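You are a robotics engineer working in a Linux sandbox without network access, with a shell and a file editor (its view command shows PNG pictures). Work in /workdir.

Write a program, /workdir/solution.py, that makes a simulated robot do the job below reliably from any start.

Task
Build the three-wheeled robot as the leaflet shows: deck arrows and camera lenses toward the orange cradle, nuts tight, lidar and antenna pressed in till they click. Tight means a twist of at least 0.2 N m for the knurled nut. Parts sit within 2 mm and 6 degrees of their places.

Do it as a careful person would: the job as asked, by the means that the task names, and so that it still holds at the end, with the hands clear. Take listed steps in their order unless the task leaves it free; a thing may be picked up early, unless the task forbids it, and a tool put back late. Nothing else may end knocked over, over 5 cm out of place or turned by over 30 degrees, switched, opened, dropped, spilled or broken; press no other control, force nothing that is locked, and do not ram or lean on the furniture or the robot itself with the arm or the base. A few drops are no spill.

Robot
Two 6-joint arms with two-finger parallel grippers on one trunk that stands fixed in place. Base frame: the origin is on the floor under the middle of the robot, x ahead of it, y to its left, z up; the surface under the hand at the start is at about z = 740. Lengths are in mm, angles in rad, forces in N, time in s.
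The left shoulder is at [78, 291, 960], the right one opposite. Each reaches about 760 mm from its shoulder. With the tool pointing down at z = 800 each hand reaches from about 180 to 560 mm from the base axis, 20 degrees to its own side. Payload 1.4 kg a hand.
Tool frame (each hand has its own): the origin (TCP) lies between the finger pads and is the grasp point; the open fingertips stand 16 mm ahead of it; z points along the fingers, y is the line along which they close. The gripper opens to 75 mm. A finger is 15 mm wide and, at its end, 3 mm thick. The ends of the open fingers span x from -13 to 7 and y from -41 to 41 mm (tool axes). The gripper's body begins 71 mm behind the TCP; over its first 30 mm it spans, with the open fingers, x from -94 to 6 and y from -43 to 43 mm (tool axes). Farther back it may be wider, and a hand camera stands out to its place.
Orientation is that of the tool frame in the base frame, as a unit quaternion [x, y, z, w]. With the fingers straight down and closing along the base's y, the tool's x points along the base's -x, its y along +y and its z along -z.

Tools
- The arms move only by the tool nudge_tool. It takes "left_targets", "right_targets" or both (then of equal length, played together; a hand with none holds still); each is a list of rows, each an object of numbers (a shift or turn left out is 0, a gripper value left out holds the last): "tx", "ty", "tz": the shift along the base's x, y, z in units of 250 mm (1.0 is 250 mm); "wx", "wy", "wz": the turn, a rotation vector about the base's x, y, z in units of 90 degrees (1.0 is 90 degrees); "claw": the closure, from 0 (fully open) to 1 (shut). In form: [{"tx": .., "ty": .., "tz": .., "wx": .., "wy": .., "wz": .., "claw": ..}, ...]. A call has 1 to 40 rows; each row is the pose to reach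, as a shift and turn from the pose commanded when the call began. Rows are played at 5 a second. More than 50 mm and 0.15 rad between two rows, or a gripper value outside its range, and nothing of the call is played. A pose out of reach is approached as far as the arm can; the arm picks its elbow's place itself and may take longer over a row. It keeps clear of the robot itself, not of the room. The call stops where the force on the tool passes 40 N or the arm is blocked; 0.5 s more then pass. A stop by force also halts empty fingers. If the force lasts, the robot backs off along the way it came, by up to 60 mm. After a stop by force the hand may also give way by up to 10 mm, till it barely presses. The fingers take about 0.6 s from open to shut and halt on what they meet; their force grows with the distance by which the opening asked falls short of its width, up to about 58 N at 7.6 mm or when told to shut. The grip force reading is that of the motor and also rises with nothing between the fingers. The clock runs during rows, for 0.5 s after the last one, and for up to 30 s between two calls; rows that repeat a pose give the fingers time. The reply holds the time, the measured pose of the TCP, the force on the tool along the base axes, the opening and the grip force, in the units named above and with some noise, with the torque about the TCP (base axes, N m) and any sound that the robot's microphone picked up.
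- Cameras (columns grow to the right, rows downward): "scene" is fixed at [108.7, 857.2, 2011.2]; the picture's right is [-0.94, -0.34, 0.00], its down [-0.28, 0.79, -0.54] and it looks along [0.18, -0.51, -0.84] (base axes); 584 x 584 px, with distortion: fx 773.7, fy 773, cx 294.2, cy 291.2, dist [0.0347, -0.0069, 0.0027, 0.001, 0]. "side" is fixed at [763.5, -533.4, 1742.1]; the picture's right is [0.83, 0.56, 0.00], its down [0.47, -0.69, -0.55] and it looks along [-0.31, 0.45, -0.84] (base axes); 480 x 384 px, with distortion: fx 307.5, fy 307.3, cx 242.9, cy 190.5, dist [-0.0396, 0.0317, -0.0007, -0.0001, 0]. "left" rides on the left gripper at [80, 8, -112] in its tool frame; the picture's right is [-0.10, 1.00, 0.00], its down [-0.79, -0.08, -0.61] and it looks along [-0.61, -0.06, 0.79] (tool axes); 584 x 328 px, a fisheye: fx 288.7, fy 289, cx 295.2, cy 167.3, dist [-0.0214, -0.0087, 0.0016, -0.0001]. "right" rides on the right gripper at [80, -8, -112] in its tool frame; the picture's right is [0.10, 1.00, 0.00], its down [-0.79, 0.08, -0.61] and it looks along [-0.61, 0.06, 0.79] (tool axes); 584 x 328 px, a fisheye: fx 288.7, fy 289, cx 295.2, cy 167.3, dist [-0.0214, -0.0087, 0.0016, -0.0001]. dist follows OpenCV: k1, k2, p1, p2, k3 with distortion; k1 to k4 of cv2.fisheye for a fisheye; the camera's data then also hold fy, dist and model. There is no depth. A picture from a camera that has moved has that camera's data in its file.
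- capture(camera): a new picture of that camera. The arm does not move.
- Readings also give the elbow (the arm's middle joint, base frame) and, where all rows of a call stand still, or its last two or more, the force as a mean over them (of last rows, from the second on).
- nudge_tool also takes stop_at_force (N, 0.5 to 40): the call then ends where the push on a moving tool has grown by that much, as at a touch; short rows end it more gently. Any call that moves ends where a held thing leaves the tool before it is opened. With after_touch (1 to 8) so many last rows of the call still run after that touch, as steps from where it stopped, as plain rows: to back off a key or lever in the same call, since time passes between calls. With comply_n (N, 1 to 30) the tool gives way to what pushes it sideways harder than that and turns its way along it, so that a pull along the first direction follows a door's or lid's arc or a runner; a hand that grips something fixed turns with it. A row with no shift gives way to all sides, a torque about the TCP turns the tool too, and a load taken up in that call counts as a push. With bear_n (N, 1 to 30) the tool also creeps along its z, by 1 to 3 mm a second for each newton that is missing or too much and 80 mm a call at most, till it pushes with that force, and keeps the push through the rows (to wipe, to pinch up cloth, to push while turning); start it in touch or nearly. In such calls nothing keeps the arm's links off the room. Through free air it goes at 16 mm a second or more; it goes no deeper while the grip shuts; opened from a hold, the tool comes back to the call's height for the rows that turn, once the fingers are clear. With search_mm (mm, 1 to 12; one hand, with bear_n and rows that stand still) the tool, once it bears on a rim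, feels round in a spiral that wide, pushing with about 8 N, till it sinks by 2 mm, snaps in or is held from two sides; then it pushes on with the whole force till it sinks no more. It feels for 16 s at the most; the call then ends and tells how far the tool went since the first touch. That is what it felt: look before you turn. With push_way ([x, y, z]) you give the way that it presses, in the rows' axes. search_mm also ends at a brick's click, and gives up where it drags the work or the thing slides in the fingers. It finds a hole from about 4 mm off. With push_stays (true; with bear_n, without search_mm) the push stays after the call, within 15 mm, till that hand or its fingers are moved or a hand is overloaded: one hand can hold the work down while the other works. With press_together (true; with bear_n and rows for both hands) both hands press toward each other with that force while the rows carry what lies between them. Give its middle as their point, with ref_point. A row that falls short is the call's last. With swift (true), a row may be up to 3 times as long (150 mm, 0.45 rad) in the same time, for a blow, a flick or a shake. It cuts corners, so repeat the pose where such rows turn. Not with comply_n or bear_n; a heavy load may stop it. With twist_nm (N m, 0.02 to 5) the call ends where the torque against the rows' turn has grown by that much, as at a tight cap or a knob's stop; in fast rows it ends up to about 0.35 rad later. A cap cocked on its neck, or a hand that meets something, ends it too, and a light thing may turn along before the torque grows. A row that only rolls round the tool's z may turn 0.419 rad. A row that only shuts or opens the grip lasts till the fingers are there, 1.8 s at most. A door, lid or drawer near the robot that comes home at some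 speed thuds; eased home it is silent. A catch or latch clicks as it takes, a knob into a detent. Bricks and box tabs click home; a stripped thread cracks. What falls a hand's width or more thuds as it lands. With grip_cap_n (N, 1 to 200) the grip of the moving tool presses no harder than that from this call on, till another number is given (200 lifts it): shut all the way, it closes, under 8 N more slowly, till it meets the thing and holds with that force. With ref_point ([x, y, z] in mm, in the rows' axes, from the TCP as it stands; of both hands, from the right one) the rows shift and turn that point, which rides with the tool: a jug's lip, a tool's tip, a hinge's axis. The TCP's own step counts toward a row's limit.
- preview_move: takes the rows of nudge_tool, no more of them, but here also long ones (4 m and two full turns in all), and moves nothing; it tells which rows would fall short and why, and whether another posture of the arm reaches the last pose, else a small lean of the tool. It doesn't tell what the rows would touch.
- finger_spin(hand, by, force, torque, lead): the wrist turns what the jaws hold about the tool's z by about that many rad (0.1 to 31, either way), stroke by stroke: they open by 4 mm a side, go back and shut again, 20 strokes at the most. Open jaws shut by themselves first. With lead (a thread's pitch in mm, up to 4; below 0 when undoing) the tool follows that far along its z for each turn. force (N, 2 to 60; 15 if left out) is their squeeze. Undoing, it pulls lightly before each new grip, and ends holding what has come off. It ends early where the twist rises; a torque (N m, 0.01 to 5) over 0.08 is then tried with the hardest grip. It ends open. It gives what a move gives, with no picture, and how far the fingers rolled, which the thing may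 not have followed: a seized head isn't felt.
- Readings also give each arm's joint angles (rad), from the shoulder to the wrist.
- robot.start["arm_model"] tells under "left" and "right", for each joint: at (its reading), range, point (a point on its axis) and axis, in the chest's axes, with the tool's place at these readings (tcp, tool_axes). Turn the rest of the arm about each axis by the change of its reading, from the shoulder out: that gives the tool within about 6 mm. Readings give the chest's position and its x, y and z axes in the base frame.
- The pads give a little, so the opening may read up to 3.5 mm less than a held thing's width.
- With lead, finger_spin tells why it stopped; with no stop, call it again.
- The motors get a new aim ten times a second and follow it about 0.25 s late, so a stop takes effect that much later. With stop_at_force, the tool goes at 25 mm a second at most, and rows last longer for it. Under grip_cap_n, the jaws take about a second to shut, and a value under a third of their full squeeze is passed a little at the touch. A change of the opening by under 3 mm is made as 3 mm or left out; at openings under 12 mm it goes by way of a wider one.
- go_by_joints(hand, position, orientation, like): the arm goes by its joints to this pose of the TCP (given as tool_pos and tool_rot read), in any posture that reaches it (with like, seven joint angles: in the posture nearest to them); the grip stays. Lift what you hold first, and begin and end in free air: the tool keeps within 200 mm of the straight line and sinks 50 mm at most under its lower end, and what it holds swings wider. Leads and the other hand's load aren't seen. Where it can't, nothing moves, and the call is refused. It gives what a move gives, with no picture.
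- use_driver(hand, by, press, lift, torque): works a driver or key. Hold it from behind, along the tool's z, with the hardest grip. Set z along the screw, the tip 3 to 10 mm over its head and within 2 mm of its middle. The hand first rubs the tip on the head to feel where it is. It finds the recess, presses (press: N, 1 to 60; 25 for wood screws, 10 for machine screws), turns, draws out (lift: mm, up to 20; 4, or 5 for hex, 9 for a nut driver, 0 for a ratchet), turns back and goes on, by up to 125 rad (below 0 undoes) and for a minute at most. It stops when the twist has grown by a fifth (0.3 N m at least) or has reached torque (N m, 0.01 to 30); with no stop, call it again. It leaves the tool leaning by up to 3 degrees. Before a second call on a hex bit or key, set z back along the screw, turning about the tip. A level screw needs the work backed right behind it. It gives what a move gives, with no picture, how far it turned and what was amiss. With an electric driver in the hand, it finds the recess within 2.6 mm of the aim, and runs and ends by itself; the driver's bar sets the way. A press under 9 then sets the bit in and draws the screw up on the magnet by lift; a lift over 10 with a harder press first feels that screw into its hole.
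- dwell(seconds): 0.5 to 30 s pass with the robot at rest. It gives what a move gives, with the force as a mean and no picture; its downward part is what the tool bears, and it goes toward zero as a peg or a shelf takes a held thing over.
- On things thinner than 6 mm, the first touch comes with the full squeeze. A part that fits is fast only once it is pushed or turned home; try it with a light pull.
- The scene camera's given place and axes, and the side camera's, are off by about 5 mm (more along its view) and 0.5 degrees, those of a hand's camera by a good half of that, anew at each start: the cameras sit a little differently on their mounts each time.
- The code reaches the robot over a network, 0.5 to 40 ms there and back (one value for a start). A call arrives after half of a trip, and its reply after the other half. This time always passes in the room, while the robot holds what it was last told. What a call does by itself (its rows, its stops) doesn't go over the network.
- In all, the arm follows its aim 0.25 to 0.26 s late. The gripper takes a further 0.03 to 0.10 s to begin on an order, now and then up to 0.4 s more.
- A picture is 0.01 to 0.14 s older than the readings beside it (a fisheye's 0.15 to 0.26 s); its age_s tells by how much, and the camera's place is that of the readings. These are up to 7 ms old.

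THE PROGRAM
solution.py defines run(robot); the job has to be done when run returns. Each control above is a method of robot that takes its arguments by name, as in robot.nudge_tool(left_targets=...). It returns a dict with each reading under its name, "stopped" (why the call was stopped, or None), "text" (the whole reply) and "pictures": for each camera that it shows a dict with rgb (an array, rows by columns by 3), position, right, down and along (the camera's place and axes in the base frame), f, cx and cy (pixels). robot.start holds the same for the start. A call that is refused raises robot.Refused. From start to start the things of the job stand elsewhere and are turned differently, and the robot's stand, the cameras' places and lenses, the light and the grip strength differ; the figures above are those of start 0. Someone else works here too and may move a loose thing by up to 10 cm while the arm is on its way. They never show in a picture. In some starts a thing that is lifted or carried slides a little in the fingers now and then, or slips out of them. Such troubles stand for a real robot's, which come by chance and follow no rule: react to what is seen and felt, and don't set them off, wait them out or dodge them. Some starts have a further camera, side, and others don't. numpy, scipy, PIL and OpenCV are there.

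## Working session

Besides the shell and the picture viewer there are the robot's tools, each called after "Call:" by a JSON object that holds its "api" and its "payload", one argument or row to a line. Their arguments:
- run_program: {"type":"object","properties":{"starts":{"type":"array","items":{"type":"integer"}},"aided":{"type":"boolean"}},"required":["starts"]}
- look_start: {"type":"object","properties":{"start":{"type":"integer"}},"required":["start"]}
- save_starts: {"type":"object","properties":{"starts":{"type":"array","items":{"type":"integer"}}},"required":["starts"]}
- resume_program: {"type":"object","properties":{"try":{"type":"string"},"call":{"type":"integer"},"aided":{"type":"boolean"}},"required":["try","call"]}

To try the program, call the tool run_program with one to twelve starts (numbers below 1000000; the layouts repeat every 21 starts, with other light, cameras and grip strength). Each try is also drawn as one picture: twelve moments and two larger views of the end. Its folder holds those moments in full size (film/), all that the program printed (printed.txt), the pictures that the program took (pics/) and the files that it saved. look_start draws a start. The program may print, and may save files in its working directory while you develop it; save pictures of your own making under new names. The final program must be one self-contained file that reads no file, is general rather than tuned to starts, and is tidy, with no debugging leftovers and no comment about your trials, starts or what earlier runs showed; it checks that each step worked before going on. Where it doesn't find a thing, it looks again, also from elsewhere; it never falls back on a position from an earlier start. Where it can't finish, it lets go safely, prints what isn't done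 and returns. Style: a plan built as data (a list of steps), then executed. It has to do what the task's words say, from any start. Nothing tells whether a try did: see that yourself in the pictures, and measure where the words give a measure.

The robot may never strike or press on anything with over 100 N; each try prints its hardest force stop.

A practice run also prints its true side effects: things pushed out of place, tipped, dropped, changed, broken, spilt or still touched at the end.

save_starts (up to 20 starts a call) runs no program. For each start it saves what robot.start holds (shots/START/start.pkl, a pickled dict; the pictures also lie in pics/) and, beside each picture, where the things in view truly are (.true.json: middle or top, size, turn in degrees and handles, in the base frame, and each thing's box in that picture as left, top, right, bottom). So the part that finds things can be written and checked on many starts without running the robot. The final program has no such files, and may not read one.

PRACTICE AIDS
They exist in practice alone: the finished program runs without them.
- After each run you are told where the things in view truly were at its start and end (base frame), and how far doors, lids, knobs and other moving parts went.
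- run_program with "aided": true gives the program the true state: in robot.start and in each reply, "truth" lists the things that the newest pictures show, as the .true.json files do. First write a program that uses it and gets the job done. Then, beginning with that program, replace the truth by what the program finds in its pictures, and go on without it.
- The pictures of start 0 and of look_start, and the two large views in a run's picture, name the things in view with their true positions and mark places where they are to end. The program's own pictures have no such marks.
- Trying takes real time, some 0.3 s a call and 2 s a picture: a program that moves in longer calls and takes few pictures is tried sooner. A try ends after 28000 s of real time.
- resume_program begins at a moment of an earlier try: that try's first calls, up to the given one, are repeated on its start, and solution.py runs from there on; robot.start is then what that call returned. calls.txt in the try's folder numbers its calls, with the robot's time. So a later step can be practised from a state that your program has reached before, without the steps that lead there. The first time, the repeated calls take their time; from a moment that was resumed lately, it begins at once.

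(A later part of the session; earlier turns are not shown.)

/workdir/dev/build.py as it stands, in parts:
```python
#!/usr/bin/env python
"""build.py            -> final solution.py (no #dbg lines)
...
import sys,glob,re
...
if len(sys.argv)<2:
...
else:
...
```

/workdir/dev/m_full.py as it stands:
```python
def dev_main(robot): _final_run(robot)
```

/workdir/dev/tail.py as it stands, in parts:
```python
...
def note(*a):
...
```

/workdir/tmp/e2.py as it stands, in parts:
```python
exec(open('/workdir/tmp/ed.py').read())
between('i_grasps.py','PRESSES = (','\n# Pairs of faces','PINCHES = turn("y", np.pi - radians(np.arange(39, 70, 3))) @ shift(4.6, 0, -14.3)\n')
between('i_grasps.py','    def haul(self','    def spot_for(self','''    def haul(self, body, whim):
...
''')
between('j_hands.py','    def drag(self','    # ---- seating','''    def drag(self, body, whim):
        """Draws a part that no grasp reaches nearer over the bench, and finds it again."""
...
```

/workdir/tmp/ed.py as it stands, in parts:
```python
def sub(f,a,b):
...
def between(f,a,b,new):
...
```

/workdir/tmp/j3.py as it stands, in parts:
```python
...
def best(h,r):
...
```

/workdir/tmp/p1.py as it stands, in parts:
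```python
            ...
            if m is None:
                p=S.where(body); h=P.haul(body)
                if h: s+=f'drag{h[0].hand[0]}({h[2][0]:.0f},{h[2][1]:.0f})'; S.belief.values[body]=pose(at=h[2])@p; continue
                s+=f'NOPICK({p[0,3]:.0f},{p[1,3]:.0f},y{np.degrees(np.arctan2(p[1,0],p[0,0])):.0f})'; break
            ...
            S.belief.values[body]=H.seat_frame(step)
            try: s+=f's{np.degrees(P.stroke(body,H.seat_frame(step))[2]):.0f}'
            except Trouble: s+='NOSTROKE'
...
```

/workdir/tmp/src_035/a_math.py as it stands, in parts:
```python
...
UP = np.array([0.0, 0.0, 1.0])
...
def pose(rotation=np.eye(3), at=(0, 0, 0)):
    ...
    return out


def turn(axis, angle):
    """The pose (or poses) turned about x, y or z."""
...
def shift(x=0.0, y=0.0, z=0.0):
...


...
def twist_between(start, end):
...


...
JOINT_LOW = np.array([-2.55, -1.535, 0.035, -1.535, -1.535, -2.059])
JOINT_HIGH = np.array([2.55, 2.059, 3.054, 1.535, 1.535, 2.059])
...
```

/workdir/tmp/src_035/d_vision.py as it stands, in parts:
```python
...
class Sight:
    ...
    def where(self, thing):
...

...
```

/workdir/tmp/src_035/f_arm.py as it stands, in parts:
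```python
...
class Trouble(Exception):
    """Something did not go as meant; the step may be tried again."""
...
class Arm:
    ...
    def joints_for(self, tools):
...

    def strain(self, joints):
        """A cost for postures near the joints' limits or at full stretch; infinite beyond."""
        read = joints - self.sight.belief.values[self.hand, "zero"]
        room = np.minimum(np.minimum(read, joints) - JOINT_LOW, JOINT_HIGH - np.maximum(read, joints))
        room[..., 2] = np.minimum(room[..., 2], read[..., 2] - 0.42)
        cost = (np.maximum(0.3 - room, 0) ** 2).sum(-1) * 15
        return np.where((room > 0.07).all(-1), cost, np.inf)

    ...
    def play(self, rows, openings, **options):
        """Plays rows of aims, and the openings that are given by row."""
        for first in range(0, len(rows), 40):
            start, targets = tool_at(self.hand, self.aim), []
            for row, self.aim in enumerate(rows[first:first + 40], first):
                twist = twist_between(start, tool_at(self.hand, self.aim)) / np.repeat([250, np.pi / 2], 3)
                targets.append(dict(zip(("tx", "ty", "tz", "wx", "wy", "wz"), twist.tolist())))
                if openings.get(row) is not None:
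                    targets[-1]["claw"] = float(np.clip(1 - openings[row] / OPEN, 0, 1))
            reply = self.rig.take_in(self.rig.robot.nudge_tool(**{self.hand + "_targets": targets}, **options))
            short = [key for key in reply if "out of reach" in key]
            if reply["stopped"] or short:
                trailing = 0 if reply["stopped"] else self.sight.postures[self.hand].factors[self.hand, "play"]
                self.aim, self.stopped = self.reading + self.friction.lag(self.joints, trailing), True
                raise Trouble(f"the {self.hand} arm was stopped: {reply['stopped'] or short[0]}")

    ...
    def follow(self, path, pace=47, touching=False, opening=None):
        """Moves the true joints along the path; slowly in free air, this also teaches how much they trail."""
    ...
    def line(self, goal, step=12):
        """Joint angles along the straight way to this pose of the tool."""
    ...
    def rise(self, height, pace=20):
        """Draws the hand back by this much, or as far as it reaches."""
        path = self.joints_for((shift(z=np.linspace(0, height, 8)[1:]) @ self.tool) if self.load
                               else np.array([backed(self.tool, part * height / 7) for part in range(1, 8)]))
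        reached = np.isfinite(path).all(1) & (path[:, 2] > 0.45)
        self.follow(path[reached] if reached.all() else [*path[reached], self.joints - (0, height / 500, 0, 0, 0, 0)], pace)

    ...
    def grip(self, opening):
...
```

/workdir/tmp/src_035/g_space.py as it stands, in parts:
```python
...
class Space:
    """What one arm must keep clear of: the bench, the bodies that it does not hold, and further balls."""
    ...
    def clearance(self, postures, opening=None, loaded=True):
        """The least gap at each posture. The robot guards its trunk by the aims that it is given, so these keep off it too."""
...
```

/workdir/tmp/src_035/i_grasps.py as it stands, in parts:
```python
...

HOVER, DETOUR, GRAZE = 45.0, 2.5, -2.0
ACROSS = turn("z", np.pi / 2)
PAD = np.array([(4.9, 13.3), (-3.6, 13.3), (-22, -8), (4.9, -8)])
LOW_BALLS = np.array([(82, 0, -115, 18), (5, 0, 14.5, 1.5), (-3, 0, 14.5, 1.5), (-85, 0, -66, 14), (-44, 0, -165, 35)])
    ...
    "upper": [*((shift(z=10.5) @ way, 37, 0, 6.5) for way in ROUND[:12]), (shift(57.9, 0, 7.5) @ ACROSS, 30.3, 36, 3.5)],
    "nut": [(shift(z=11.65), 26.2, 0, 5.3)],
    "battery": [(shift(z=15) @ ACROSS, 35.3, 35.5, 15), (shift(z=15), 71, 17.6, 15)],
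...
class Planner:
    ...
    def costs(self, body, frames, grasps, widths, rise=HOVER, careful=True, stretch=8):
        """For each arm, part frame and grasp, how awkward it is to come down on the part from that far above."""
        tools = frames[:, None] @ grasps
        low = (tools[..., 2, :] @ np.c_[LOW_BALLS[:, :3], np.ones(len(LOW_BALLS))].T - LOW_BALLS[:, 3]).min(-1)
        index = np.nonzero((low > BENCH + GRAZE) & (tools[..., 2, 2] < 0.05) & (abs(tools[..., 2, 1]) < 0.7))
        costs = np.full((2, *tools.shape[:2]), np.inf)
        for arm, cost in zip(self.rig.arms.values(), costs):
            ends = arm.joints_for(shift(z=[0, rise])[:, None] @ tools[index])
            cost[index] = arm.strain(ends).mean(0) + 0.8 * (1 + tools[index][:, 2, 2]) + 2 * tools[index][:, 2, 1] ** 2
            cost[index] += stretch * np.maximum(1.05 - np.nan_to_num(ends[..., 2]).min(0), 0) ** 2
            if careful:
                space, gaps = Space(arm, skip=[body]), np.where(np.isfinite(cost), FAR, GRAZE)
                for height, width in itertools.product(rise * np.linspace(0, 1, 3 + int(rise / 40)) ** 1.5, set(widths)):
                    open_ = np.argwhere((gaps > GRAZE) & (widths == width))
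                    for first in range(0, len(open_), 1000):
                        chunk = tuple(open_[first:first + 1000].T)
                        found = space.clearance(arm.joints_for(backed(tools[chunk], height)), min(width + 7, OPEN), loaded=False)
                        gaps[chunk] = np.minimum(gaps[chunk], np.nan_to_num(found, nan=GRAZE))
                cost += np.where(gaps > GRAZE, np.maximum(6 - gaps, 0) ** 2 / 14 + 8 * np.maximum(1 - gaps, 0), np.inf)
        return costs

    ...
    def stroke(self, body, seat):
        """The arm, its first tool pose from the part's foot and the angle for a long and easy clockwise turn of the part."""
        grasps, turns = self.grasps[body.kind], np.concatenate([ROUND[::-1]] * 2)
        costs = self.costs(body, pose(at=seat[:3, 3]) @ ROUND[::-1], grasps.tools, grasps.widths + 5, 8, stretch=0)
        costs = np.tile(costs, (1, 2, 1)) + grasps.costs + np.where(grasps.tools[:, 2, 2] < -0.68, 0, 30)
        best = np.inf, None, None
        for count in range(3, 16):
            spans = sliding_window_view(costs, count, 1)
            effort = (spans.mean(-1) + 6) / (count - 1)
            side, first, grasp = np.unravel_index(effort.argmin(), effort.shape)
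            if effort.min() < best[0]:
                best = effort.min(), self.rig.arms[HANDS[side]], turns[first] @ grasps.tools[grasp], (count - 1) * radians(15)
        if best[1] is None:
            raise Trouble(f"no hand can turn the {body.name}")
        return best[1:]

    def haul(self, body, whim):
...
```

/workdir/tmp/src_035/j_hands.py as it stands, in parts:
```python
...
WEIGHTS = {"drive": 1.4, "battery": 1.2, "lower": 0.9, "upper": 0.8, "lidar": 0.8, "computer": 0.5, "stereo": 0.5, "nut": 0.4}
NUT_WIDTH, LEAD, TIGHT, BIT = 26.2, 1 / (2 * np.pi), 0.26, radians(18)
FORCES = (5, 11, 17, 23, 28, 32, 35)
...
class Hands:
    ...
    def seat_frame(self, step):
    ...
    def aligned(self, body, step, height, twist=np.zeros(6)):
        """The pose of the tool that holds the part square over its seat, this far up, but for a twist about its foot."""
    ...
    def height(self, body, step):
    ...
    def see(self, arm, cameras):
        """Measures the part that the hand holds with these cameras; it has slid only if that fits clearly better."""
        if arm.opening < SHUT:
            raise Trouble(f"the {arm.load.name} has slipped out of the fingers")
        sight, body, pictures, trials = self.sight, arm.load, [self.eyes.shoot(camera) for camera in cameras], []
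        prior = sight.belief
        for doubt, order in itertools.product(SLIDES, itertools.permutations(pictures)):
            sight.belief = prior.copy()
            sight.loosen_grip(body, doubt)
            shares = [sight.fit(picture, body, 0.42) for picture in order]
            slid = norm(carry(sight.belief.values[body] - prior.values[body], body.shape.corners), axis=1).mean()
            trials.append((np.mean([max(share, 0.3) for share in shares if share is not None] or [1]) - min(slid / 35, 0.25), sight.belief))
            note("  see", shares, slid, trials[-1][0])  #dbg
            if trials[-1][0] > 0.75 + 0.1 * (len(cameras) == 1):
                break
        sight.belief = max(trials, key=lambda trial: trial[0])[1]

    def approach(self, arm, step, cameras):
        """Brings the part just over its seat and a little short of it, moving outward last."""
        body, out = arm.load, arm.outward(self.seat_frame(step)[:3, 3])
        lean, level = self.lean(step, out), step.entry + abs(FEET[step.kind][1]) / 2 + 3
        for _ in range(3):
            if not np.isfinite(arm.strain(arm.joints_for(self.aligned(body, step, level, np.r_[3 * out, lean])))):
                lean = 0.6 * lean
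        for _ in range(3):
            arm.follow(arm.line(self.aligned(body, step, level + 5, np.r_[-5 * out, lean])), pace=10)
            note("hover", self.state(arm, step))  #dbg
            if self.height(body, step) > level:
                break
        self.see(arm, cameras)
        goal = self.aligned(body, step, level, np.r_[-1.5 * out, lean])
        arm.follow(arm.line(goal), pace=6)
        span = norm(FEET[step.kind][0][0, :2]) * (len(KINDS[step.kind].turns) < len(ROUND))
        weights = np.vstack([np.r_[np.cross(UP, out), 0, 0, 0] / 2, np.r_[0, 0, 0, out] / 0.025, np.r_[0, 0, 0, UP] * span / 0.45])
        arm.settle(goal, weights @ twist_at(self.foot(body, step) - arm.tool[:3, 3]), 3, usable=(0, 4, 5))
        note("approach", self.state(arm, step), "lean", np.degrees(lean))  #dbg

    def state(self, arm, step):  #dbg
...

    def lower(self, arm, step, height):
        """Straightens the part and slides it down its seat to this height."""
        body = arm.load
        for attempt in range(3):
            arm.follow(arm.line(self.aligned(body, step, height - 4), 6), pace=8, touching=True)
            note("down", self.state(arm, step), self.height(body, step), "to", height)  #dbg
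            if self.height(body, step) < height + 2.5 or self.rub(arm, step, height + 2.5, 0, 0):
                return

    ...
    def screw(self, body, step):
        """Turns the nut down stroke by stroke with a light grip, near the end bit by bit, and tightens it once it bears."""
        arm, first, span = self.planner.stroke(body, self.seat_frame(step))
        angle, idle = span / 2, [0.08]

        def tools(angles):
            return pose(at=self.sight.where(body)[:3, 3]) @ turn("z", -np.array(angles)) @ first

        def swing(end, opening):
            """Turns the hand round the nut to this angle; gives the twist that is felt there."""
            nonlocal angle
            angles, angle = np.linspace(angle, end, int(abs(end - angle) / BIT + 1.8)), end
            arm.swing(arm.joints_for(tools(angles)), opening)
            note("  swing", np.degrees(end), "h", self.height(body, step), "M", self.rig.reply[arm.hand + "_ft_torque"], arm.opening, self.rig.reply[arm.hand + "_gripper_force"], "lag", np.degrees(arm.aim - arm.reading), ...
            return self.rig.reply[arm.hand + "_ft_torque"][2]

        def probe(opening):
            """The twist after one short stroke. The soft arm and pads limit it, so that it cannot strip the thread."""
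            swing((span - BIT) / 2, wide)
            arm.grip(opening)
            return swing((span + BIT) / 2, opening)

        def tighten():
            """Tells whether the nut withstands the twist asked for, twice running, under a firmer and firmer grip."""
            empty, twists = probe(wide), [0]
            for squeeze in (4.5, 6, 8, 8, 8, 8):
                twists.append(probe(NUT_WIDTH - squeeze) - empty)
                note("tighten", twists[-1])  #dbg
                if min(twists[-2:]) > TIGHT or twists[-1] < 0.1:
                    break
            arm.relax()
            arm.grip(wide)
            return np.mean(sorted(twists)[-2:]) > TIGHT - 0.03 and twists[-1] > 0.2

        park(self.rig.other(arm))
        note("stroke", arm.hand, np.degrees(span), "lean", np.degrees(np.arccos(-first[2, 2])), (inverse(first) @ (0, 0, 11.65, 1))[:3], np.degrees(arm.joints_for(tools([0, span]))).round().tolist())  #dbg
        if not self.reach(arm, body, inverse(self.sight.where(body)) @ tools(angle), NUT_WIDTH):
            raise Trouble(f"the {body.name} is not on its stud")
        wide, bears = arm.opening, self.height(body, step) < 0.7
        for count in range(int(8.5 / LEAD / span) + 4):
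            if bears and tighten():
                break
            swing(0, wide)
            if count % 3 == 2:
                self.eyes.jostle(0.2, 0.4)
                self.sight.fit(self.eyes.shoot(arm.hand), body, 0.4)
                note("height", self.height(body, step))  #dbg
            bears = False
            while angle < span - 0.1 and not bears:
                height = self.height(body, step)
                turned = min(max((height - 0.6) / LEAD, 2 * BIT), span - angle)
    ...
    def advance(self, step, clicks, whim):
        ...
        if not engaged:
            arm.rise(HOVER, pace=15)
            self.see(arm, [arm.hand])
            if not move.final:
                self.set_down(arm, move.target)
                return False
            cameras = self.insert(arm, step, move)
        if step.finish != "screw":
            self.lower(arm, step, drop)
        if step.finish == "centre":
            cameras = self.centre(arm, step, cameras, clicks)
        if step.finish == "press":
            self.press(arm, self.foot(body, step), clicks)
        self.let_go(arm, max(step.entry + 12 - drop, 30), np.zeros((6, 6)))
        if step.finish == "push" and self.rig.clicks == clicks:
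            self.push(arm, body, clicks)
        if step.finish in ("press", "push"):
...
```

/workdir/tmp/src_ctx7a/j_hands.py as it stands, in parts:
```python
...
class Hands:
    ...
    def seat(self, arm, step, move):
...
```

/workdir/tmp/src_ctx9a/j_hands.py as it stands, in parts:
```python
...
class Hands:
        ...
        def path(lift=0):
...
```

```bash
cd /workdir && cat > tmp/e1.py <<'EOF'
exec(open('/workdir/tmp/ed.py').read())
# A: strokes stay above what stands beside the nut
sub('j_hands.py','''        arm, first, span = self.planner.stroke(body, self.seat_frame(step))
        angle, idle = span / 2, [0.08]

        def tools(angles):
            return pose(at=self.sight.where(body)[:3, 3]) @ turn("z", -np.array(angles)) @ first
''','''        arm, first, span, lowest = self.planner.stroke(body, self.seat_frame(step))
        angle, idle = span / 2, [0.08]

        def tools(angles):
            foot = self.sight.where(body)[:3, 3] + UP * max(lowest - self.height(body, step), 0)
            return pose(at=foot) @ turn("z", -np.array(angles)) @ first
''')
sub('j_hands.py','''            return self.rig.reply[arm.hand + "_ft_torque"][2]
''','''            if norm(twist_between(tools(end), arm.tool)[:3]) > 11:
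                raise Trouble(f"the fingers catch on something beside the {body.name}")
            return self.rig.reply[arm.hand + "_ft_torque"][2]
''')
sub('j_hands.py','swing((span - BIT) / 2, wide)','swing((span - BIT) / 2, NUT_FREE)')
sub('j_hands.py','empty, twists = probe(wide), [0]','empty, twists = probe(NUT_FREE), [0]')
sub('j_hands.py','            arm.grip(wide)\n','            arm.grip(NUT_FREE)\n')
sub('j_hands.py','wide, bears = arm.opening, self.height(body, step) < 0.7','bears = self.height(body, step) < 0.7')
sub('j_hands.py','swing(0, wide)','swing(0, NUT_FREE)')
sub('j_hands.py','NUT_WIDTH, LEAD, TIGHT, BIT = 26.2, 1 / (2 * np.pi), 0.26, radians(18)','LEAD, TIGHT, BIT = 1 / (2 * np.pi), 0.29, radians(18)')
sub('j_hands.py','return np.mean(sorted(twists)[-2:]) > TIGHT - 0.03 and twists[-1] > 0.2','return np.mean(sorted(twists)[-2:]) > TIGHT - 0.04 and twists[-1] > 0.2')
sub('i_grasps.py','HOVER, DETOUR, GRAZE = 45.0, 2.5, -2.0\n','HOVER, DETOUR, GRAZE = 45.0, 2.5, -2.0\nNUT_WIDTH, NUT_FREE = 26.2, 37.5\n')
sub('i_grasps.py','"nut": [(shift(z=11.65), 26.2, 0, 5.3)]','"nut": [(shift(z=11.65), NUT_WIDTH, 0, 5.3)]')
sub('i_grasps.py','''        """The arm, its first tool pose from the part's foot and the angle for a long and easy clockwise turn of the part."""
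''','''        """A long and easy clockwise turn of the nut.

        Gives the arm, its first tool pose from the nut's foot, the angle, and the height of that foot over the seat
        at which the hand stops following it down, so as to pass over whatever stands beside it.
        """
''')
sub('i_grasps.py','''        return best[1:]
''','''        _, arm, first, span = best
        postures = arm.joints_for(pose(at=seat[:3, 3]) @ turn("z", np.linspace(0, -span, 30)) @ first)
        gap = min(Space(arm, skip=[body]).clearance(postures, NUT_FREE + more, loaded=False).min() for more in (0, 4, 8))
        return arm, first, span, min(4 - gap, 3.5)
''')
sub('j_hands.py','note("stroke", arm.hand, np.degrees(span),','note("stroke", arm.hand, np.degrees(span), "lowest", lowest,')
# B: the lean follows the reach
between('j_hands.py','''        for _ in range(3):
            if not np.isfinite(arm.strain(arm.joints_for(self.aligned''','''        arm.follow(arm.line(goal), pace=6)''','''
        def leaning(height, ahead):
            """The tool's pose at this height and this far out, with as much of the lean as the arm reaches."""
            for share in (1, 0.6, 0.3, 0):
                if np.isfinite(arm.strain(arm.joints_for(self.aligned(body, step, level, np.r_[3 * out, share * lean])))):
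                    break
            return self.aligned(body, step, height, np.r_[ahead * out, share * lean])

        for _ in range(3):
            arm.follow(arm.line(leaning(level + 5, -5)), pace=10)
            note("hover", self.state(arm, step))  #dbg
            if self.height(body, step) > level:
                break
        self.see(arm, cameras)
        goal = leaning(level, -1.5)
''')
sub('i_grasps.py','''            cost[index] += stretch * np.maximum(1.05 - np.nan_to_num(ends[..., 2]).min(0), 0) ** 2
''','''            elbow = np.nan_to_num(ends[..., 2]).min(0)
            cost[index] += stretch * (np.maximum(1.05 - elbow, 0) ** 2 + np.maximum(1.4 - elbow, 0) ** 2 / 25)
''')
# C: joint limits
sub('f_arm.py','''    def strain(self, joints):
        """A cost for postures near the joints' limits or at full stretch; infinite beyond."""
        read = joints - self.sight.belief.values[self.hand, "zero"]
        room = np.minimum(np.minimum(read, joints) - JOINT_LOW, JOINT_HIGH - np.maximum(read, joints))
        room[..., 2] = np.minimum(room[..., 2], read[..., 2] - 0.42)
        cost =''','''    def room(self, joints):
        """How far each joint is from its limits, the elbow also from full stretch."""
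        read = joints - self.sight.belief.values[self.hand, "zero"]
        room = np.minimum(np.minimum(read, joints) - JOINT_LOW, JOINT_HIGH - np.maximum(read, joints))
        room[..., 2] = np.minimum(room[..., 2], read[..., 2] - 0.42)
        return room

    def strain(self, joints):
        """A cost for postures near the joints' limits or at full stretch; infinite beyond."""
        room = self.room(joints)
        cost =''')
sub('f_arm.py','reached = np.isfinite(path).all(1) & (path[:, 2] > 0.45)','reached = (self.room(path) > 0.03).all(1)')
sub('f_arm.py','''        for first in range(0, len(rows), 40):
''','''        rows = np.clip(rows, np.maximum(JOINT_LOW + 0.01, (-9, -9, 0.33, -9, -9, -9)), JOINT_HIGH - 0.01)
        for first in range(0, len(rows), 40):
''')
# D: slides
sub('j_hands.py','''            trials.append((np.mean([max(share, 0.3) for share in shares if share is not None] or [1]) - min(slid / 35, 0.25), sight.belief))
''','''            found = np.mean([max(share, 0.3) ** 3 for share in shares if share is not None] or [1]) ** (1 / 3)
            trials.append((found - min(slid / 60, 0.25), sight.belief))
''')
sub('j_hands.py','if trials[-1][0] > 0.75 + 0.1 * (len(cameras) == 1):','if trials[-1][0] > 0.78 + 0.08 * (len(cameras) == 1):')
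sub('j_hands.py','''    def lower(self, arm, step, height):''','''    def lower(self, arm, step, height, cameras):''')
sub('j_hands.py','''        for attempt in range(3):
            arm.follow(arm.line(self.aligned(body, step, height - 4), 6), pace=8, touching=True)
''','''        for attempt in range(3):
            if attempt:
                self.see(arm, cameras)
            arm.follow(arm.line(self.aligned(body, step, height - 4), 6), pace=8, touching=True)
''')
sub('j_hands.py','self.lower(arm, step, drop)','self.lower(arm, step, drop, cameras)')
EOF
python tmp/e1.py && sed -i 's/h=P.haul(body)/h=P.haul(body,0)/; s/({h\[2\]\[0\]:.0f},{h\[2\]\[1\]:.0f})/({h[3][0]:.0f},{h[3][1]:.0f})/; s/pose(at=h\[2\])@p/pose(at=h[3]*(1,1,0))@p/' tmp/p1.py && sed -i "s/try: s+=f's{np.degrees(P.stroke(body,H.seat_frame(step))\[2\]):.0f}'/try: st=P.stroke(body,H.seat_frame(step)); s+=f's{np.degrees(st[2]):.0f}l{st[3]:.1f}'/" tmp/p1.py && (OMP_NUM_THREADS=1 timeout 560 python tmp/p1.py 0 1 2 3 4 5 6 7 8 9 10 > tmp/o1.txt 2>&1 & OMP_NUM_THREADS=1 timeout 560 python tmp/p1.py 11 12 13 14 15 16 17 18 19 20 > tmp/o2.txt 2>&1; wait; cat tmp/o1.txt tmp/o2.txt)
```

```text
0 [425. -20.] 47s dr:L1 dr:L3 dr:L1 sh:R1 sh:R1 sh:R1 lo:L4 co:L3 ba:L1 lo:LR0 lo:R0 lo:R0 up:R2 nu:R2s150l-0.5 nu:R2s210l3.5 nu:R2s210l3.5 an:R0 li:R1 st:R1
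1 [525.  30.] 26s dr:L1 dr:LL4 dr:L5 sh:L1 sh:R1 sh:R1 lo:LL3 co:L4 ba:L2 lo:L1 lo:L1 lo:R0 up:R3 nu:L3s90l1.9 nu:R3s210l3.5 nu:R2s150l3.5 an:R1 li:R1 st:R3
2 [525. -20.] 31s dr:L1 dr:LR4 dr:L4 sh:R1 sh:L1 sh:R2 lo:L6 co:LR3 ba:L3 lo:R1 lo:R2 lo:R0 up:R2 nu:R3s90l1.9 nu:R3s150l3.5 nu:R2s210l3.5 an:R1 li:R1 st:R1
3 [475.  30.] 35s dr:R1 dr:LL3 dr:L3 sh:L1 sh:L1 sh:R1 lo:L2 co:L4 ba:LL1 lo:R1 lo:R1 lo:R0 up:R2 nu:L3s120l1.9 nu:R3s210l3.5 nu:R2s210l3.5 an:R1 li:R1 st:R1
4 [475. -70.] 34s dr:L1 dr:RR1 dr:L5 sh:R1 sh:R1 sh:R1 lo:L3 co:L4 ba:L2 lo:R1 lo:R0 lo:R3 up:R2 nu:R3s135l1.9 nu:R2s210l3.5 nu:R2s210l3.5 an:R1 li:R1 st:R1
5 [525. -20.] 27s dr:L1 dr:LR4 dr:L6 sh:R1 sh:R1 sh:R1 lo:L7 co:L3 ba:LR2 lo:R1 lo:L0 lo:R0 up:R2 nu:R6s90l1.9 nu:R3s150l3.5 nu:R2s210l3.5 an:R1 li:R1 st:R1
6 [475.  30.] 34s dr:L1 dr:LL3 dr:L2 sh:L1 sh:L1 sh:R1 lo:L5 co:L4 ba:L1 lo:R1 lo:R1 lo:R0 up:R2 nu:L3s120l1.9 nu:R3s210l3.5 nu:R2s210l3.5 an:R1 li:R1 st:R2
7 [ 525. -120.] 31s dr:R1 dr:RR2 dr:LR3 sh:R1 sh:R1 sh:R1 lo:LR3 co:L4 ba:R1 lo:R2 lo:R0 lo:R0 up:R2 nu:R3s120l1.9 nu:R2s210l3.5 nu:R2s210l3.5 an:R1 li:R1 st:R1
8 [475.  30.] 32s dr:L1 dr:L3 dr:L3 sh:L1 sh:R1 sh:R1 lo:L5 co:L2 ba:L1 lo:L1 lo:R1 lo:R0 up:R2 nu:L3s120l1.9 nu:R3s210l3.5 nu:R2s210l3.5 an:R1 li:R1 st:R1
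9 [575.  30.] 24s dr:L1 dr:LR7 dr:L6 sh:L2 sh:R1 sh:R1 lo:LL8 co:dragl(-71,-38)LL3 ba:L7 lo:L1 lo:L1 lo:R1 up:R4 nu:L34s45l1.9 nu:L3s135l3.5 nu:R3s120l3.5 an:R1 li:R1 st:R2
10 [525.  80.] 26s dr:LL1 dr:L3 dr:LL3 sh:L1 sh:R1 sh:R1 lo:LL3 co:L4 ba:dragl(-80,9)LL2 lo:L1 lo:L0 lo:R21 up:R4 nu:L3s105l1.9 nu:L2s210l3.5 nu:R3s150l3.5 an:R1 li:R1 st:R1
11 [425. -20.] 40s dr:L1 dr:LR1 dr:L1 sh:R1 sh:R1 sh:R1 lo:L1 co:L3 ba:L1 lo:R0 lo:R0 lo:R0 up:R2 nu:R2s150l-0.5 nu:R2s210l3.5 nu:R2s210l3.5 an:R0 li:R1 st:R1
12 [375.  30.] 47s dr:RR1 dr:R4 dr:L1 sh:L1 sh:R1 sh:R5 lo:L4 co:L2 ba:L2 lo:R0 lo:R0 lo:R0 up:R2 nu:R2s210l0.6 nu:L2s210l3.5 nu:R2s210l3.5 an:R0 li:R1 st:R2
13 [525.  80.] 27s dr:L1 dr:LL3 dr:L5 sh:L1 sh:R1 sh:L1 lo:L4 co:dragl(-76,-26)L4 ba:L2 lo:L1 lo:L0 lo:R1 up:R4 nu:L3s105l1.9 nu:R3s210l3.5 nu:R3s150l3.5 an:R1 li:R1 st:dragr(-80,-1)RL1
14 [425. -20.] 41s dr:L1 dr:L3 dr:L1 sh:R2 sh:L1 sh:R1 lo:L1 co:L2 ba:L2 lo:R0 lo:R0 lo:R0 up:R2 nu:R3s150l-0.5 nu:R2s210l3.5 nu:R2s210l3.5 an:R0 li:R1 st:R1
15 [525.  80.] 25s dr:LL1 dr:LL3 dr:L4 sh:L1 sh:L1 sh:R1 lo:L3 co:L2 ba:L2 lo:R2 lo:R1 lo:R1 up:R4 nu:L3s105l1.9 nu:L2s210l3.5 nu:R3s150l3.5 an:R1 li:R1 st:R2
16 [425. -20.] 39s dr:L1 dr:L3 dr:L1 sh:R1 sh:L1 sh:R1 lo:L1 co:L4 ba:L1 lo:R0 lo:R0 lo:R0 up:R2 nu:R2s150l-0.5 nu:R2s210l3.5 nu:R2s210l3.5 an:R0 li:R1 st:RR1
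17 [425.  80.] 41s dr:L1 dr:LL1 dr:L1 sh:R1 sh:R1 sh:R1 lo:L1 co:L2 ba:L5 lo:L0 lo:L0 lo:R3 up:R2 nu:R3s210l0.6 nu:R3s210l3.5 nu:R2s210l3.5 an:R1 li:R1 st:R1
18 [475. -70.] 35s dr:R1 dr:LR1 dr:LR3 sh:R1 sh:R1 sh:R1 lo:LL3 co:dragl(-76,25)LR2 ba:L2 lo:R1 lo:R0 lo:R1 up:R2 nu:R3s135l1.9 nu:R2s210l3.5 nu:R2s210l3.5 an:R1 li:R1 st:R1
19 [425.  80.] 45s dr:L1 dr:LL1 dr:L1 sh:L1 sh:L1 sh:R1 lo:L1 co:LL2 ba:L1 lo:R1 lo:L0 lo:R0 up:R2 nu:L2s210l0.6 nu:R3s210l3.5 nu:R2s210l3.5 an:R1 li:R1 st:R2
20 [575.  30.] 24s dr:R1 dr:LR8 dr:L6 sh:L2 sh:R1 sh:R1 lo:L8 co:LL3 ba:LL7 lo:L1 lo:L1 lo:R1 up:R4 nu:R6s45l1.9 nu:R3s135l3.5 nu:R3s120l3.5 an:R1 li:R1 st:R1
```

```bash
cd /workdir && python dev/build.py dev/m_full.py TIME_CAP=7200 && rm -rf tmp/src_036 && cp -r src tmp/src_036
```

```text
built 2648 lines
```

Call:
{"api": "run_program", "payload": {
  "starts": [115]
}}

```text
start 115: the program ran to its end; ended at 1565 s after 962 calls; force stops 2, the hardest at 49 N; side effects: none; picture: runs/037_start115/film.png
truly, at the start (base frame, mm): drive unit middle [391.0, 440.0, 771.0], turned 180.0 degrees; drive unit middle [517.0, 462.0, 761.0], turned -23.0 degrees; drive unit middle [465.0, 352.0, 761.0], turned -2.0 degrees; short spacer middle [368.0, 99.0, 755.0], turned -31.0 degrees; short spacer middle [461.0, -267.0, 755.0], turned -93.0 degrees; short spacer middle [457.0, -365.0, 755.0], turned 46.0 degrees; long spacer middle [450.0, -179.0, 765.0], turned 168.0 degrees; long spacer middle [610.0, -255.0, 747.0], turned -25.0 degrees; long spacer middle [350.0, -192.0, 771.0], turned -154.0 degrees; lower deck middle [623.0, 302.0, 760.0], turned -179.0 degrees; upper deck middle [570.0, -155.0, 761.0], turned -90.0 degrees; robot battery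 middle [778.0, 411.0, 755.0], turned 47.0 degrees; robot computer middle [631.0, 490.0, 751.0], turned -46.0 degrees; stereo camera middle [344.0, -408.0, 754.0], turned 128.0 degrees; knurled nut middle [430.0, -73.0, 748.0], turned -48.0 degrees; knurled nut middle [446.0, -122.0, 748.0], turned -88.0 degrees
truly, at the end (base frame, mm): drive unit middle [453.0, 262.0, 778.0], turned 149.0 degrees; drive unit middle [512.0, 153.0, 795.0], turned -92.0 degrees; drive unit middle [577.0, 259.0, 782.0], turned 29.0 degrees; short spacer middle [570.0, 191.0, 792.0], turned 4.0 degrees; short spacer middle [520.0, 142.0, 828.0], turned -155.0 degrees; short spacer middle [458.0, 213.0, 777.0], turned -19.0 degrees; long spacer middle [450.0, -179.0, 765.0], turned 168.0 degrees; long spacer middle [610.0, -255.0, 747.0], turned -25.0 degrees; long spacer middle [350.0, -192.0, 771.0], turned -154.0 degrees; lower deck middle [622.0, 335.0, 761.0], turned -176.0 degrees; upper deck middle [570.0, -155.0, 761.0], turned -90.0 degrees; robot battery middle [778.0, 411.0, 755.0], turned 47.0 degrees; robot computer middle [631.0, 490.0, 751.0], turned -46.0 degrees; stereo camera middle [344.0, -408.0, 754.0], turned 128.0 degrees; knurled nut middle [430.0, -73.0, 748.0], turned -48.0 degrees; knurled nut middle [446.0, -122.0, 748.0], turned -88.0 degrees
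Trying again: the drive unit does not go into its seat.
Trying again: the left arm was stopped: stopped in row 10 (left hand): the held thing left the tool; the commanded pose is now the measured one.
Trying again: the left arm was stopped: stopped in row 11 (left hand): the force on the tool passed its limit at 49 N (the readings are from after the stop); the commanded pose is now the measured one.
Trying again: the short spacer does not sit right.
Trying again: the short spacer does not sit right.
Trying again: the short spacer does not sit right.
Trying again: no hand gets hold of the short spacer.
Trying again: the left arm was stopped: stopped in row 13 (left hand): the force on the tool passed its limit at 40 N (the readings are from after the stop); the commanded pose is now the measured one.
Trying again: the fingers do not get down beside the short spacer.
Giving up: the short spacer could not be fitted.
Not fitted: short spacer, short spacer, lower deck, computer, battery, long spacer, long spacer, long spacer, upper deck, nut, nut, nut, antenna, lidar, stereo camera
calls 962 pics 231 real 1845s in calls 1665s
```

```bash
cd /workdir && W=210 ./n 037 "  swing\|  rub\|  see\|checkpoint\|height\|hover\|\] down\|gripped" | head -170
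```

```text
/workdir/runs/037_start115
[60 91s] === STEP 0 drive
[60 92s] plan drive direct inf best 3.89 pick 0.30 seat 1.01
[60 92s] move left 35.10 False [388.92 551.08 761.81] [ 7.45 42.56 98.64 20.92 3.21 8.59] [ 34.01 46.77 89.45 43.09 -18.95 -85.75]
[67 108s] pick miss [ 0.27 -0.01 -0.11 -0.05 0.11 -0.03] above 37.00 opening 51.10
[77 127s] set down [ 0.4 0.19 1.34 -0.02 0.04 0.09]
[82 131s] relocate (drive) ([391.66 441.05 770.96])
[88 138s] plan drive direct 1.04 best 1.04 pick 0.24 seat 1.01
[88 138s] move left 35.10 True [453.65 80.87 785.02] [ 22.17 32.43 110.61 23.34 6.55 20.42] [-28.31 47.3 79.88 39.94 -6.49 -27.57]
[95 144s] pick miss [ 1.12 -0.25 0.23 -0.04 0.02 0. ] above 27.61 opening 51.10
[109 167s] approach [-0.41 0.87 5.36 2.89 3.65 0.11] lean [ 2.95 3.82 -0. ]
[125 195s] missed [ 5.65 -4.49 1.25 1.17 4.61 0.22]
[134 210s] approach [-1.39 -0.39 4.38 3. 3.59 -0.02] lean [ 2.96 3.81 -0. ]
[147 226s] verify 0.57 [-0.04 0.33 0.64 -0.34 -0.29 0.05] 0.57 [-0.13 0.42 1.15 0.36 0.38 0.03]
[147 228s] === STEP 1 drive
[147 228s] plan drive direct 4.63 best 4.63 pick 0.30 seat 2.55
[147 228s] move left 51.20 True [570.93 13.14 785.02] [ 19.05 46.14 110.08 -26.01 17.89 38.7 ] [-30.87 63.19 61.68 14.37 5.18 33.66]
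[154 236s] pick miss [ 0.35 0.65 0.43 0.1 0.16 -0.04] above 37.00 opening 67.20
[167 257s] approach [-2.48 -0.5 4.91 1.75 4.73 -0.02] lean [ 1.86 4.45 -0. ]
[184 288s] missed [6.24 7.01 1.57 1.14 3.97 0.77]
[191 300s] approach [-2.49 -0.28 4.04 2.03 5.02 0.09] lean [ 1.86 4.45 -0. ]
[207 326s] missed [ 4.15 -6.09 1.18 1.7 4.64 -0.41]
[214 337s] approach [-2.37 -0.93 4.23 1.96 4.73 -0.18] lean [ 1.88 4.44 -0. ]
[230 366s] missed [5.41 4.7 0.77 1.88 4. 1.04]
[238 379s] approach [-2.6 -0.41 4.38 2.03 4.84 -0.19] lean [ 1.86 4.45 -0. ]
[248 393s] verify 0.72 [ 0.17 0.34 -0.09 0.44 0.16 0.11] 0.71 [ 0.14 0.41 -0.06 0.54 0.17 0.14]
[248 394s] === STEP 2 drive
[248 394s] plan drive direct 3.86 best 3.86 pick 0.29 seat 3.33
[248 394s] move left 51.20 True [570.68 148.13 785. ] [ 26.55 40.73 113.92 9.02 -49.38 -92.78] [-19.66 62.34 59.15 41.85 -34.74 -76.94]
[256 406s] pick miss [-0.56 -1.3 -0.41 0.48 0.14 -0.59] above 37.00 opening 65.20
[271 431s] approach [-1.43 1.8 5.05 -1.52 4.77 0.15] lean [-1.79 4.48 0. ]
[285 456s] missed [ 5.39 7.4 2.23 -0.63 5.07 0.49]
[294 472s] approach [-2.37 0.17 4.43 -1.87 4.55 -0.01] lean [-1.8 4.48 0. ]
[307 494s] missed [ 2.8 -3.57 2.69 -1.22 4.04 -0.35]
[316 512s] approach [ 0.36 -0.27 5.84 -1.75 4.17 -0.23] lean [-1.8 4.47 0. ]
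[329 534s] missed [ 8.45 6.39 3.16 -0.38 2.96 0.79]
[338 551s] approach [-1.24 -1.26 3.42 -1.67 4.68 0.09] lean [-1.81 4.47 0. ]
[352 575s] missed [ 7.52 7.68 2.74 -1.1 3.21 1.14]
[356 582s] TROUBLE the drive unit does not go into its seat
[366 604s] set down [-4.18 -3.16 -1.48 -0.37 0.91 -0.06]
[371 608s] plan drive direct 3.76 best 3.76 pick 0.66 seat 3.23
[371 608s] move left 51.20 True [569.6 149.3 785. ] [ 40.72 37.42 123.83 -23.26 28.95 31.35] [-19.63 61.77 60.19 41.36 -34.63 -76.89]
[378 614s] pick miss [ 2.57 -1.33 -0.71 0.39 0.48 -0.24] above 37.00 opening 67.20
[382 619s] TEXT (stopped in row 10 (left hand): the held thing left the tool; the commanded pose is now the measured one)
[382 619s] TROUBLE the left arm was stopped: stopped in row 10 (left hand): the held thing left the tool; the commanded pose is now the measured one
[385 621s] relocate (drive) ([399.99 548.19 812.82])
[426 668s] plan drive direct 4.33 best 4.33 pick 0.89 seat 3.28
[426 668s] move left 51.20 True [570.94 149.2 785.04] [ 39.91 42.76 101.52 12.52 28.4 34.97] [-14.09 54.65 72.72 29.26 -16.31 -73.87]
[435 678s] pick miss [ 2.02 -1.26 2.18 0.43 -0.13 -0.15] above 37.00 opening 67.20
[450 705s] approach [-3.53 0.56 5.47 -1.35 4.61 0.17] lean [-1.8 4.48 0. ]
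[464 727s] verify 0.63 [-0.37 -0.25 0.37 0.28 0.18 0.72] 0.63 [-0.44 -0.28 0.48 0.38 0.25 0.83]
[464 727s] === STEP 3 short
[464 728s] plan short direct 1.25 best 1.25 pick 0.37 seat 0.94
[464 728s] move left 14 True [597.85 81.62 785.13] [-17.21 33.69 135.05 -23.82 42.21 43.74] [-16.34 53.96 84.99 -7.82 22.93 18.39]
[472 738s] pick miss [-0.03 2.14 0.76 0.02 0.19 0.13] above 25.88 opening 30.00
[487 764s] approach [-0.18 -1.25 4.74 -1.4 -5.07 0. ] lean [-1.28 -4.6 0. ]
[507 832s] TEXT (stopped in row 11 (left hand): the force on the tool passed its limit at 49 N (the readings are from after the stop); the commanded pose is now the measured one)
[507 832s] TROUBLE the left arm was stopped: stopped in row 11 (left hand): the force on the tool passed its limit at 49 N (the readings are from after the stop); the commanded pose is now the measured one
[513 847s] plan short direct 1.34 best 1.34 pick 0.60 seat 0.94
[513 847s] move left 14 True [598.32 81.28 785.13] [-26.97 51.97 63. 25.92 -26.81 -29.57] [-16.27 53.75 84.8 -7.44 23.09 18.42]
[516 851s] relocate (short) ([602.37 82.22 866.17])
[522 861s] plan short direct 2.62 best 2.62 pick 0.69 seat 0.94
[522 861s] move right 14 True [598.95 80.94 785.19] [-11.52 45.32 102.51 35.16 -52.98 -92.78] [34.07 62.69 65.88 0. -8.85 -6.17]
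[533 873s] pick miss [2.19 3.76 2.1 0.25 0.52 0.72] above 23.77 opening 30.00
[549 901s] approach [-2.83 -0.33 3.96 2.17 -4.36 0.02] lean [ 2.37 -4.14 -0. ]
[561 926s] missed [-4.94 -6.89 -5.36 0.57 -3.87 0.02]
[570 938s] approach [-1.86 -0.56 3.61 2.41 -4.06 0.02] lean [ 2.4 -4.13 -0. ]
[580 958s] missed [-3.31 -7.91 -1.88 0.99 -3.8 0.02]
[591 972s] approach [-2.04 0.88 5.95 2.65 -4.66 0.03] lean [ 2.41 -4.12 -0. ]
[618 1063s] verify 0.76 [-1.49 -2.96 0.33 -0.95 -0.05 -0. ] 0.74 [-2.04 -3.05 0.91 -1.5 -0.61 0. ]
[622 1069s] verify 0.72 [-1.13 -3.21 0.14 -1.45 0.13 -0. ] 0.60 [ 0.12 -4.95 2.84 -1.77 0.68 -0. ]
[625 1073s] verify 0.70 [-0.84 -1.92 -1.84 -0.78 -0.65 0. ] 0.71 [ -0.68 -3.41 -32.29 -1.71 -0.3 0. ]
[625 1073s] TROUBLE the short spacer does not sit right
[626 1077s] plan short direct 2.72 best 2.72 pick 1.88 seat 0.94
[626 1077s] move left 14 True [599.96 83.62 785.28] [-14.81 48.88 90.78 -14.64 26.21 17.57] [-12.13 56.9 83.16 -10.21 39.96 27.59]
[634 1085s] pick miss [ 0.84 0.36 0.72 0.04 0.22 -0.49] above 25.77 opening 30.00
[666 1174s] verify 0.00 [ 0. 0. 0. 0. 0. -0.] 0.00 [ 0. 0. 0. 0. 0. -0.]
[669 1178s] verify 0.75 [-0.11 -0.62 -0.52 -2.52 -1.62 0.01] 0.67 [ 0.58 0.54 -26.13 -0.48 -7.83 0.02]
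[669 1178s] === STEP 4 short
[669 1182s] plan short direct 1.28 best 1.28 pick 0.41 seat 0.55
[669 1182s] move right 14 True [500.18 140.51 785.06] [ 7.51 42.57 107.53 26.89 52.04 85.93] [45.73 54.62 81.45 -8.19 -0.79 0.21]
[680 1193s] pick miss [ 2.22 -3.49 -1.88 0.49 0.29 -0.16] above 25.88 opening 30.00
[701 1229s] approach [-0.37 -1.11 5.17 4.14 -4.23 0.01] lean [ 3.45 -3.3 -0. ]
[715 1275s] missed [ -5.94 -11.02 -12.82 1.61 -3.26 0.01]
[726 1294s] approach [ 0.8 1.62 7.77 4.25 -4.29 0. ] lean [ 3.34 -3.41 -0. ]
[755 1382s] verify 0.00 [ 0. 0. 0. -0. 0. 0.] 0.00 [ 0. 0. 0. -0. 0. 0.]
[759 1388s] verify 0.00 [ 0. 0. 0. -0. 0. 0.] 0.42 [ -1.79 -19.1 -17.15 -7.13 9.28 -0.01]
[762 1392s] verify 0.00 [ 0. 0. 0. -0. 0. 0.] 0.81 [-11.14 -26.68 -4.04 -1.95 -3.71 0.01]
[762 1392s] TROUBLE the short spacer does not sit right
[763 1396s] plan short direct 1.44 best 1.44 pick 0.96 seat 0.67
[763 1396s] move left 14 True [502.93 142.06 785.11] [ -3.75 54.73 74.64 49.57 20.93 -103.42] [ -6.31 55.22 75.77 47. 23.1 -95.76]
[774 1406s] pick miss [ 0.35 -0.9 -0.87 -0.05 0.19 0.27] above 29.71 opening 30.00
[788 1435s] approach [-1.61 0.69 2.69 -1.03 -4.82 0.01] lean [-1.32 -4.59 0. ]
[809 1495s] verify 0.00 [ 0. 0. 0. -0. -0. 0.] 0.00 [ 0. 0. 0. -0. -0. 0.]
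[812 1504s] verify 0.00 [ 0. 0. 0. -0. -0. 0.] 0.11 [ 0.95 -1.42 -16.22 2.11 2.39 -0.01]
[815 1518s] verify 0.00 [ 0. 0. 0. -0. -0. 0.] 0.00 [ 0. 0. 0. -0. -0. 0.]
[815 1518s] relocate (short) ([502.92 141.81 785.12])
[821 1535s] TROUBLE the short spacer does not sit right
[823 1543s] relocate (short) ([569.07 269.91 758.77])
[829 1553s] TROUBLE no hand gets hold of the short spacer
[830 1559s] plan short direct 1.83 best 1.83 pick 1.05 seat 0.67
[830 1559s] move left 14 True [503.02 141.93 785.12] [ 3.28 52.88 81.9 11.98 52.54 35.94] [-31.92 47.7 90.18 24.66 -49.63 -67.92]
[833 1564s] relocate (upper lower short) ([ 576.92 -154.07 750.84] [628.76 303.02 752.28] [576.93 208.75 804.87])
[851 1597s] plan short direct 2.33 best 2.33 pick 1.40 seat 0.66
[851 1597s] move left 14 True [502.86 141.92 785.12] [ 5.39 63.9 60.79 52.52 45. -95.78] [ -2.49 58.19 76.65 44.27 38.15 -91.89]
[860 1623s] pick miss [-2.54 3.26 2.44 -0.84 -0.02 -0.78] above 22.81 opening 30.00
[876 1661s] approach [ 0.35 1.47 6.61 -1.12 -5.52 0.02] lean [-1.31 -4.59 0. ]
[896 1720s] verify 0.00 [ 0. 0. 0. -0. -0. 0.] 0.00 [ 0. 0. 0. -0. -0. 0.]
[897 1723s] TEXT (stopped in row 13 (left hand): the force on the tool passed its limit at 40 N (the readings are from after the stop); the commanded pose is now the measured one)
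[897 1723s] TROUBLE the left arm was stopped: stopped in row 13 (left hand): the force on the tool passed its limit at 40 N (the readings are from after the stop); the commanded pose is now the measured one
[900 1731s] plan short direct 3.74 best 3.74 pick 3.16 seat 0.66
[900 1731s] move right 14 True [502.85 141.99 785.12] [53.02 58.61 67.6 2.35 35.57 14.05] [ 42.41 55.69 86.32 -20.48 -14.74 -7.8 ]
[903 1736s] relocate (lower battery) ([628.39 334.05 754.88] [785.93 411.49 739.81])
[916 1756s] plan short direct 4.59 best 4.59 pick 3.44 seat 0.66
[916 1756s] move left 14 True [502.8 142.02 797.13] [-21.92 32.33 120.14 -26.85 -13.92 -19.42] [-30.16 41.4 105.13 0.02 -42.36 -46.11]
[919 1762s] relocate (lower battery) ([622.8 336.05 754.35] [780.29 411.09 742.28])
[931 1784s] plan short direct 3.09 best 3.09 pick 1.82 seat 0.59
[931 1784s] move left 14 True [501.9 140.48 797.12] [-23.6 33.02 105.87 1.29 -23.42 -37.57] [-28.64 40.41 98.48 14.12 -36.74 -50.13]
[934 1791s] relocate (lower) ([627.93 336.53 752.81])
[940 1802s] plan short direct 4.70 best 4.70 pick 3.55 seat 0.58
[940 1802s] move left 14 True [501.79 140.59 797.12] [-23.06 32.91 106.98 -1.59 -21.78 -34.59] [-28.63 40.33 98.61 14.06 -36.73 -50.08]
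[943 1808s] relocate (lower) ([628.05 335.74 753.66])
[949 1822s] plan short direct 2.27 best 2.27 pick 1.04 seat 0.58
[949 1822s] move left 14 True [501.73 140.64 809.12] [-19.45 38.73 91.58 19.61 -10.77 -34.15] [-21.44 38.62 95.63 17.69 -10.14 -19.47]
[956 1832s] pick miss [ 5.55 2.68 1.16 -0.66 0.87 0.41] above 33.32 opening 30.00
[959 1837s] TROUBLE the fingers do not get down beside the short spacer
```

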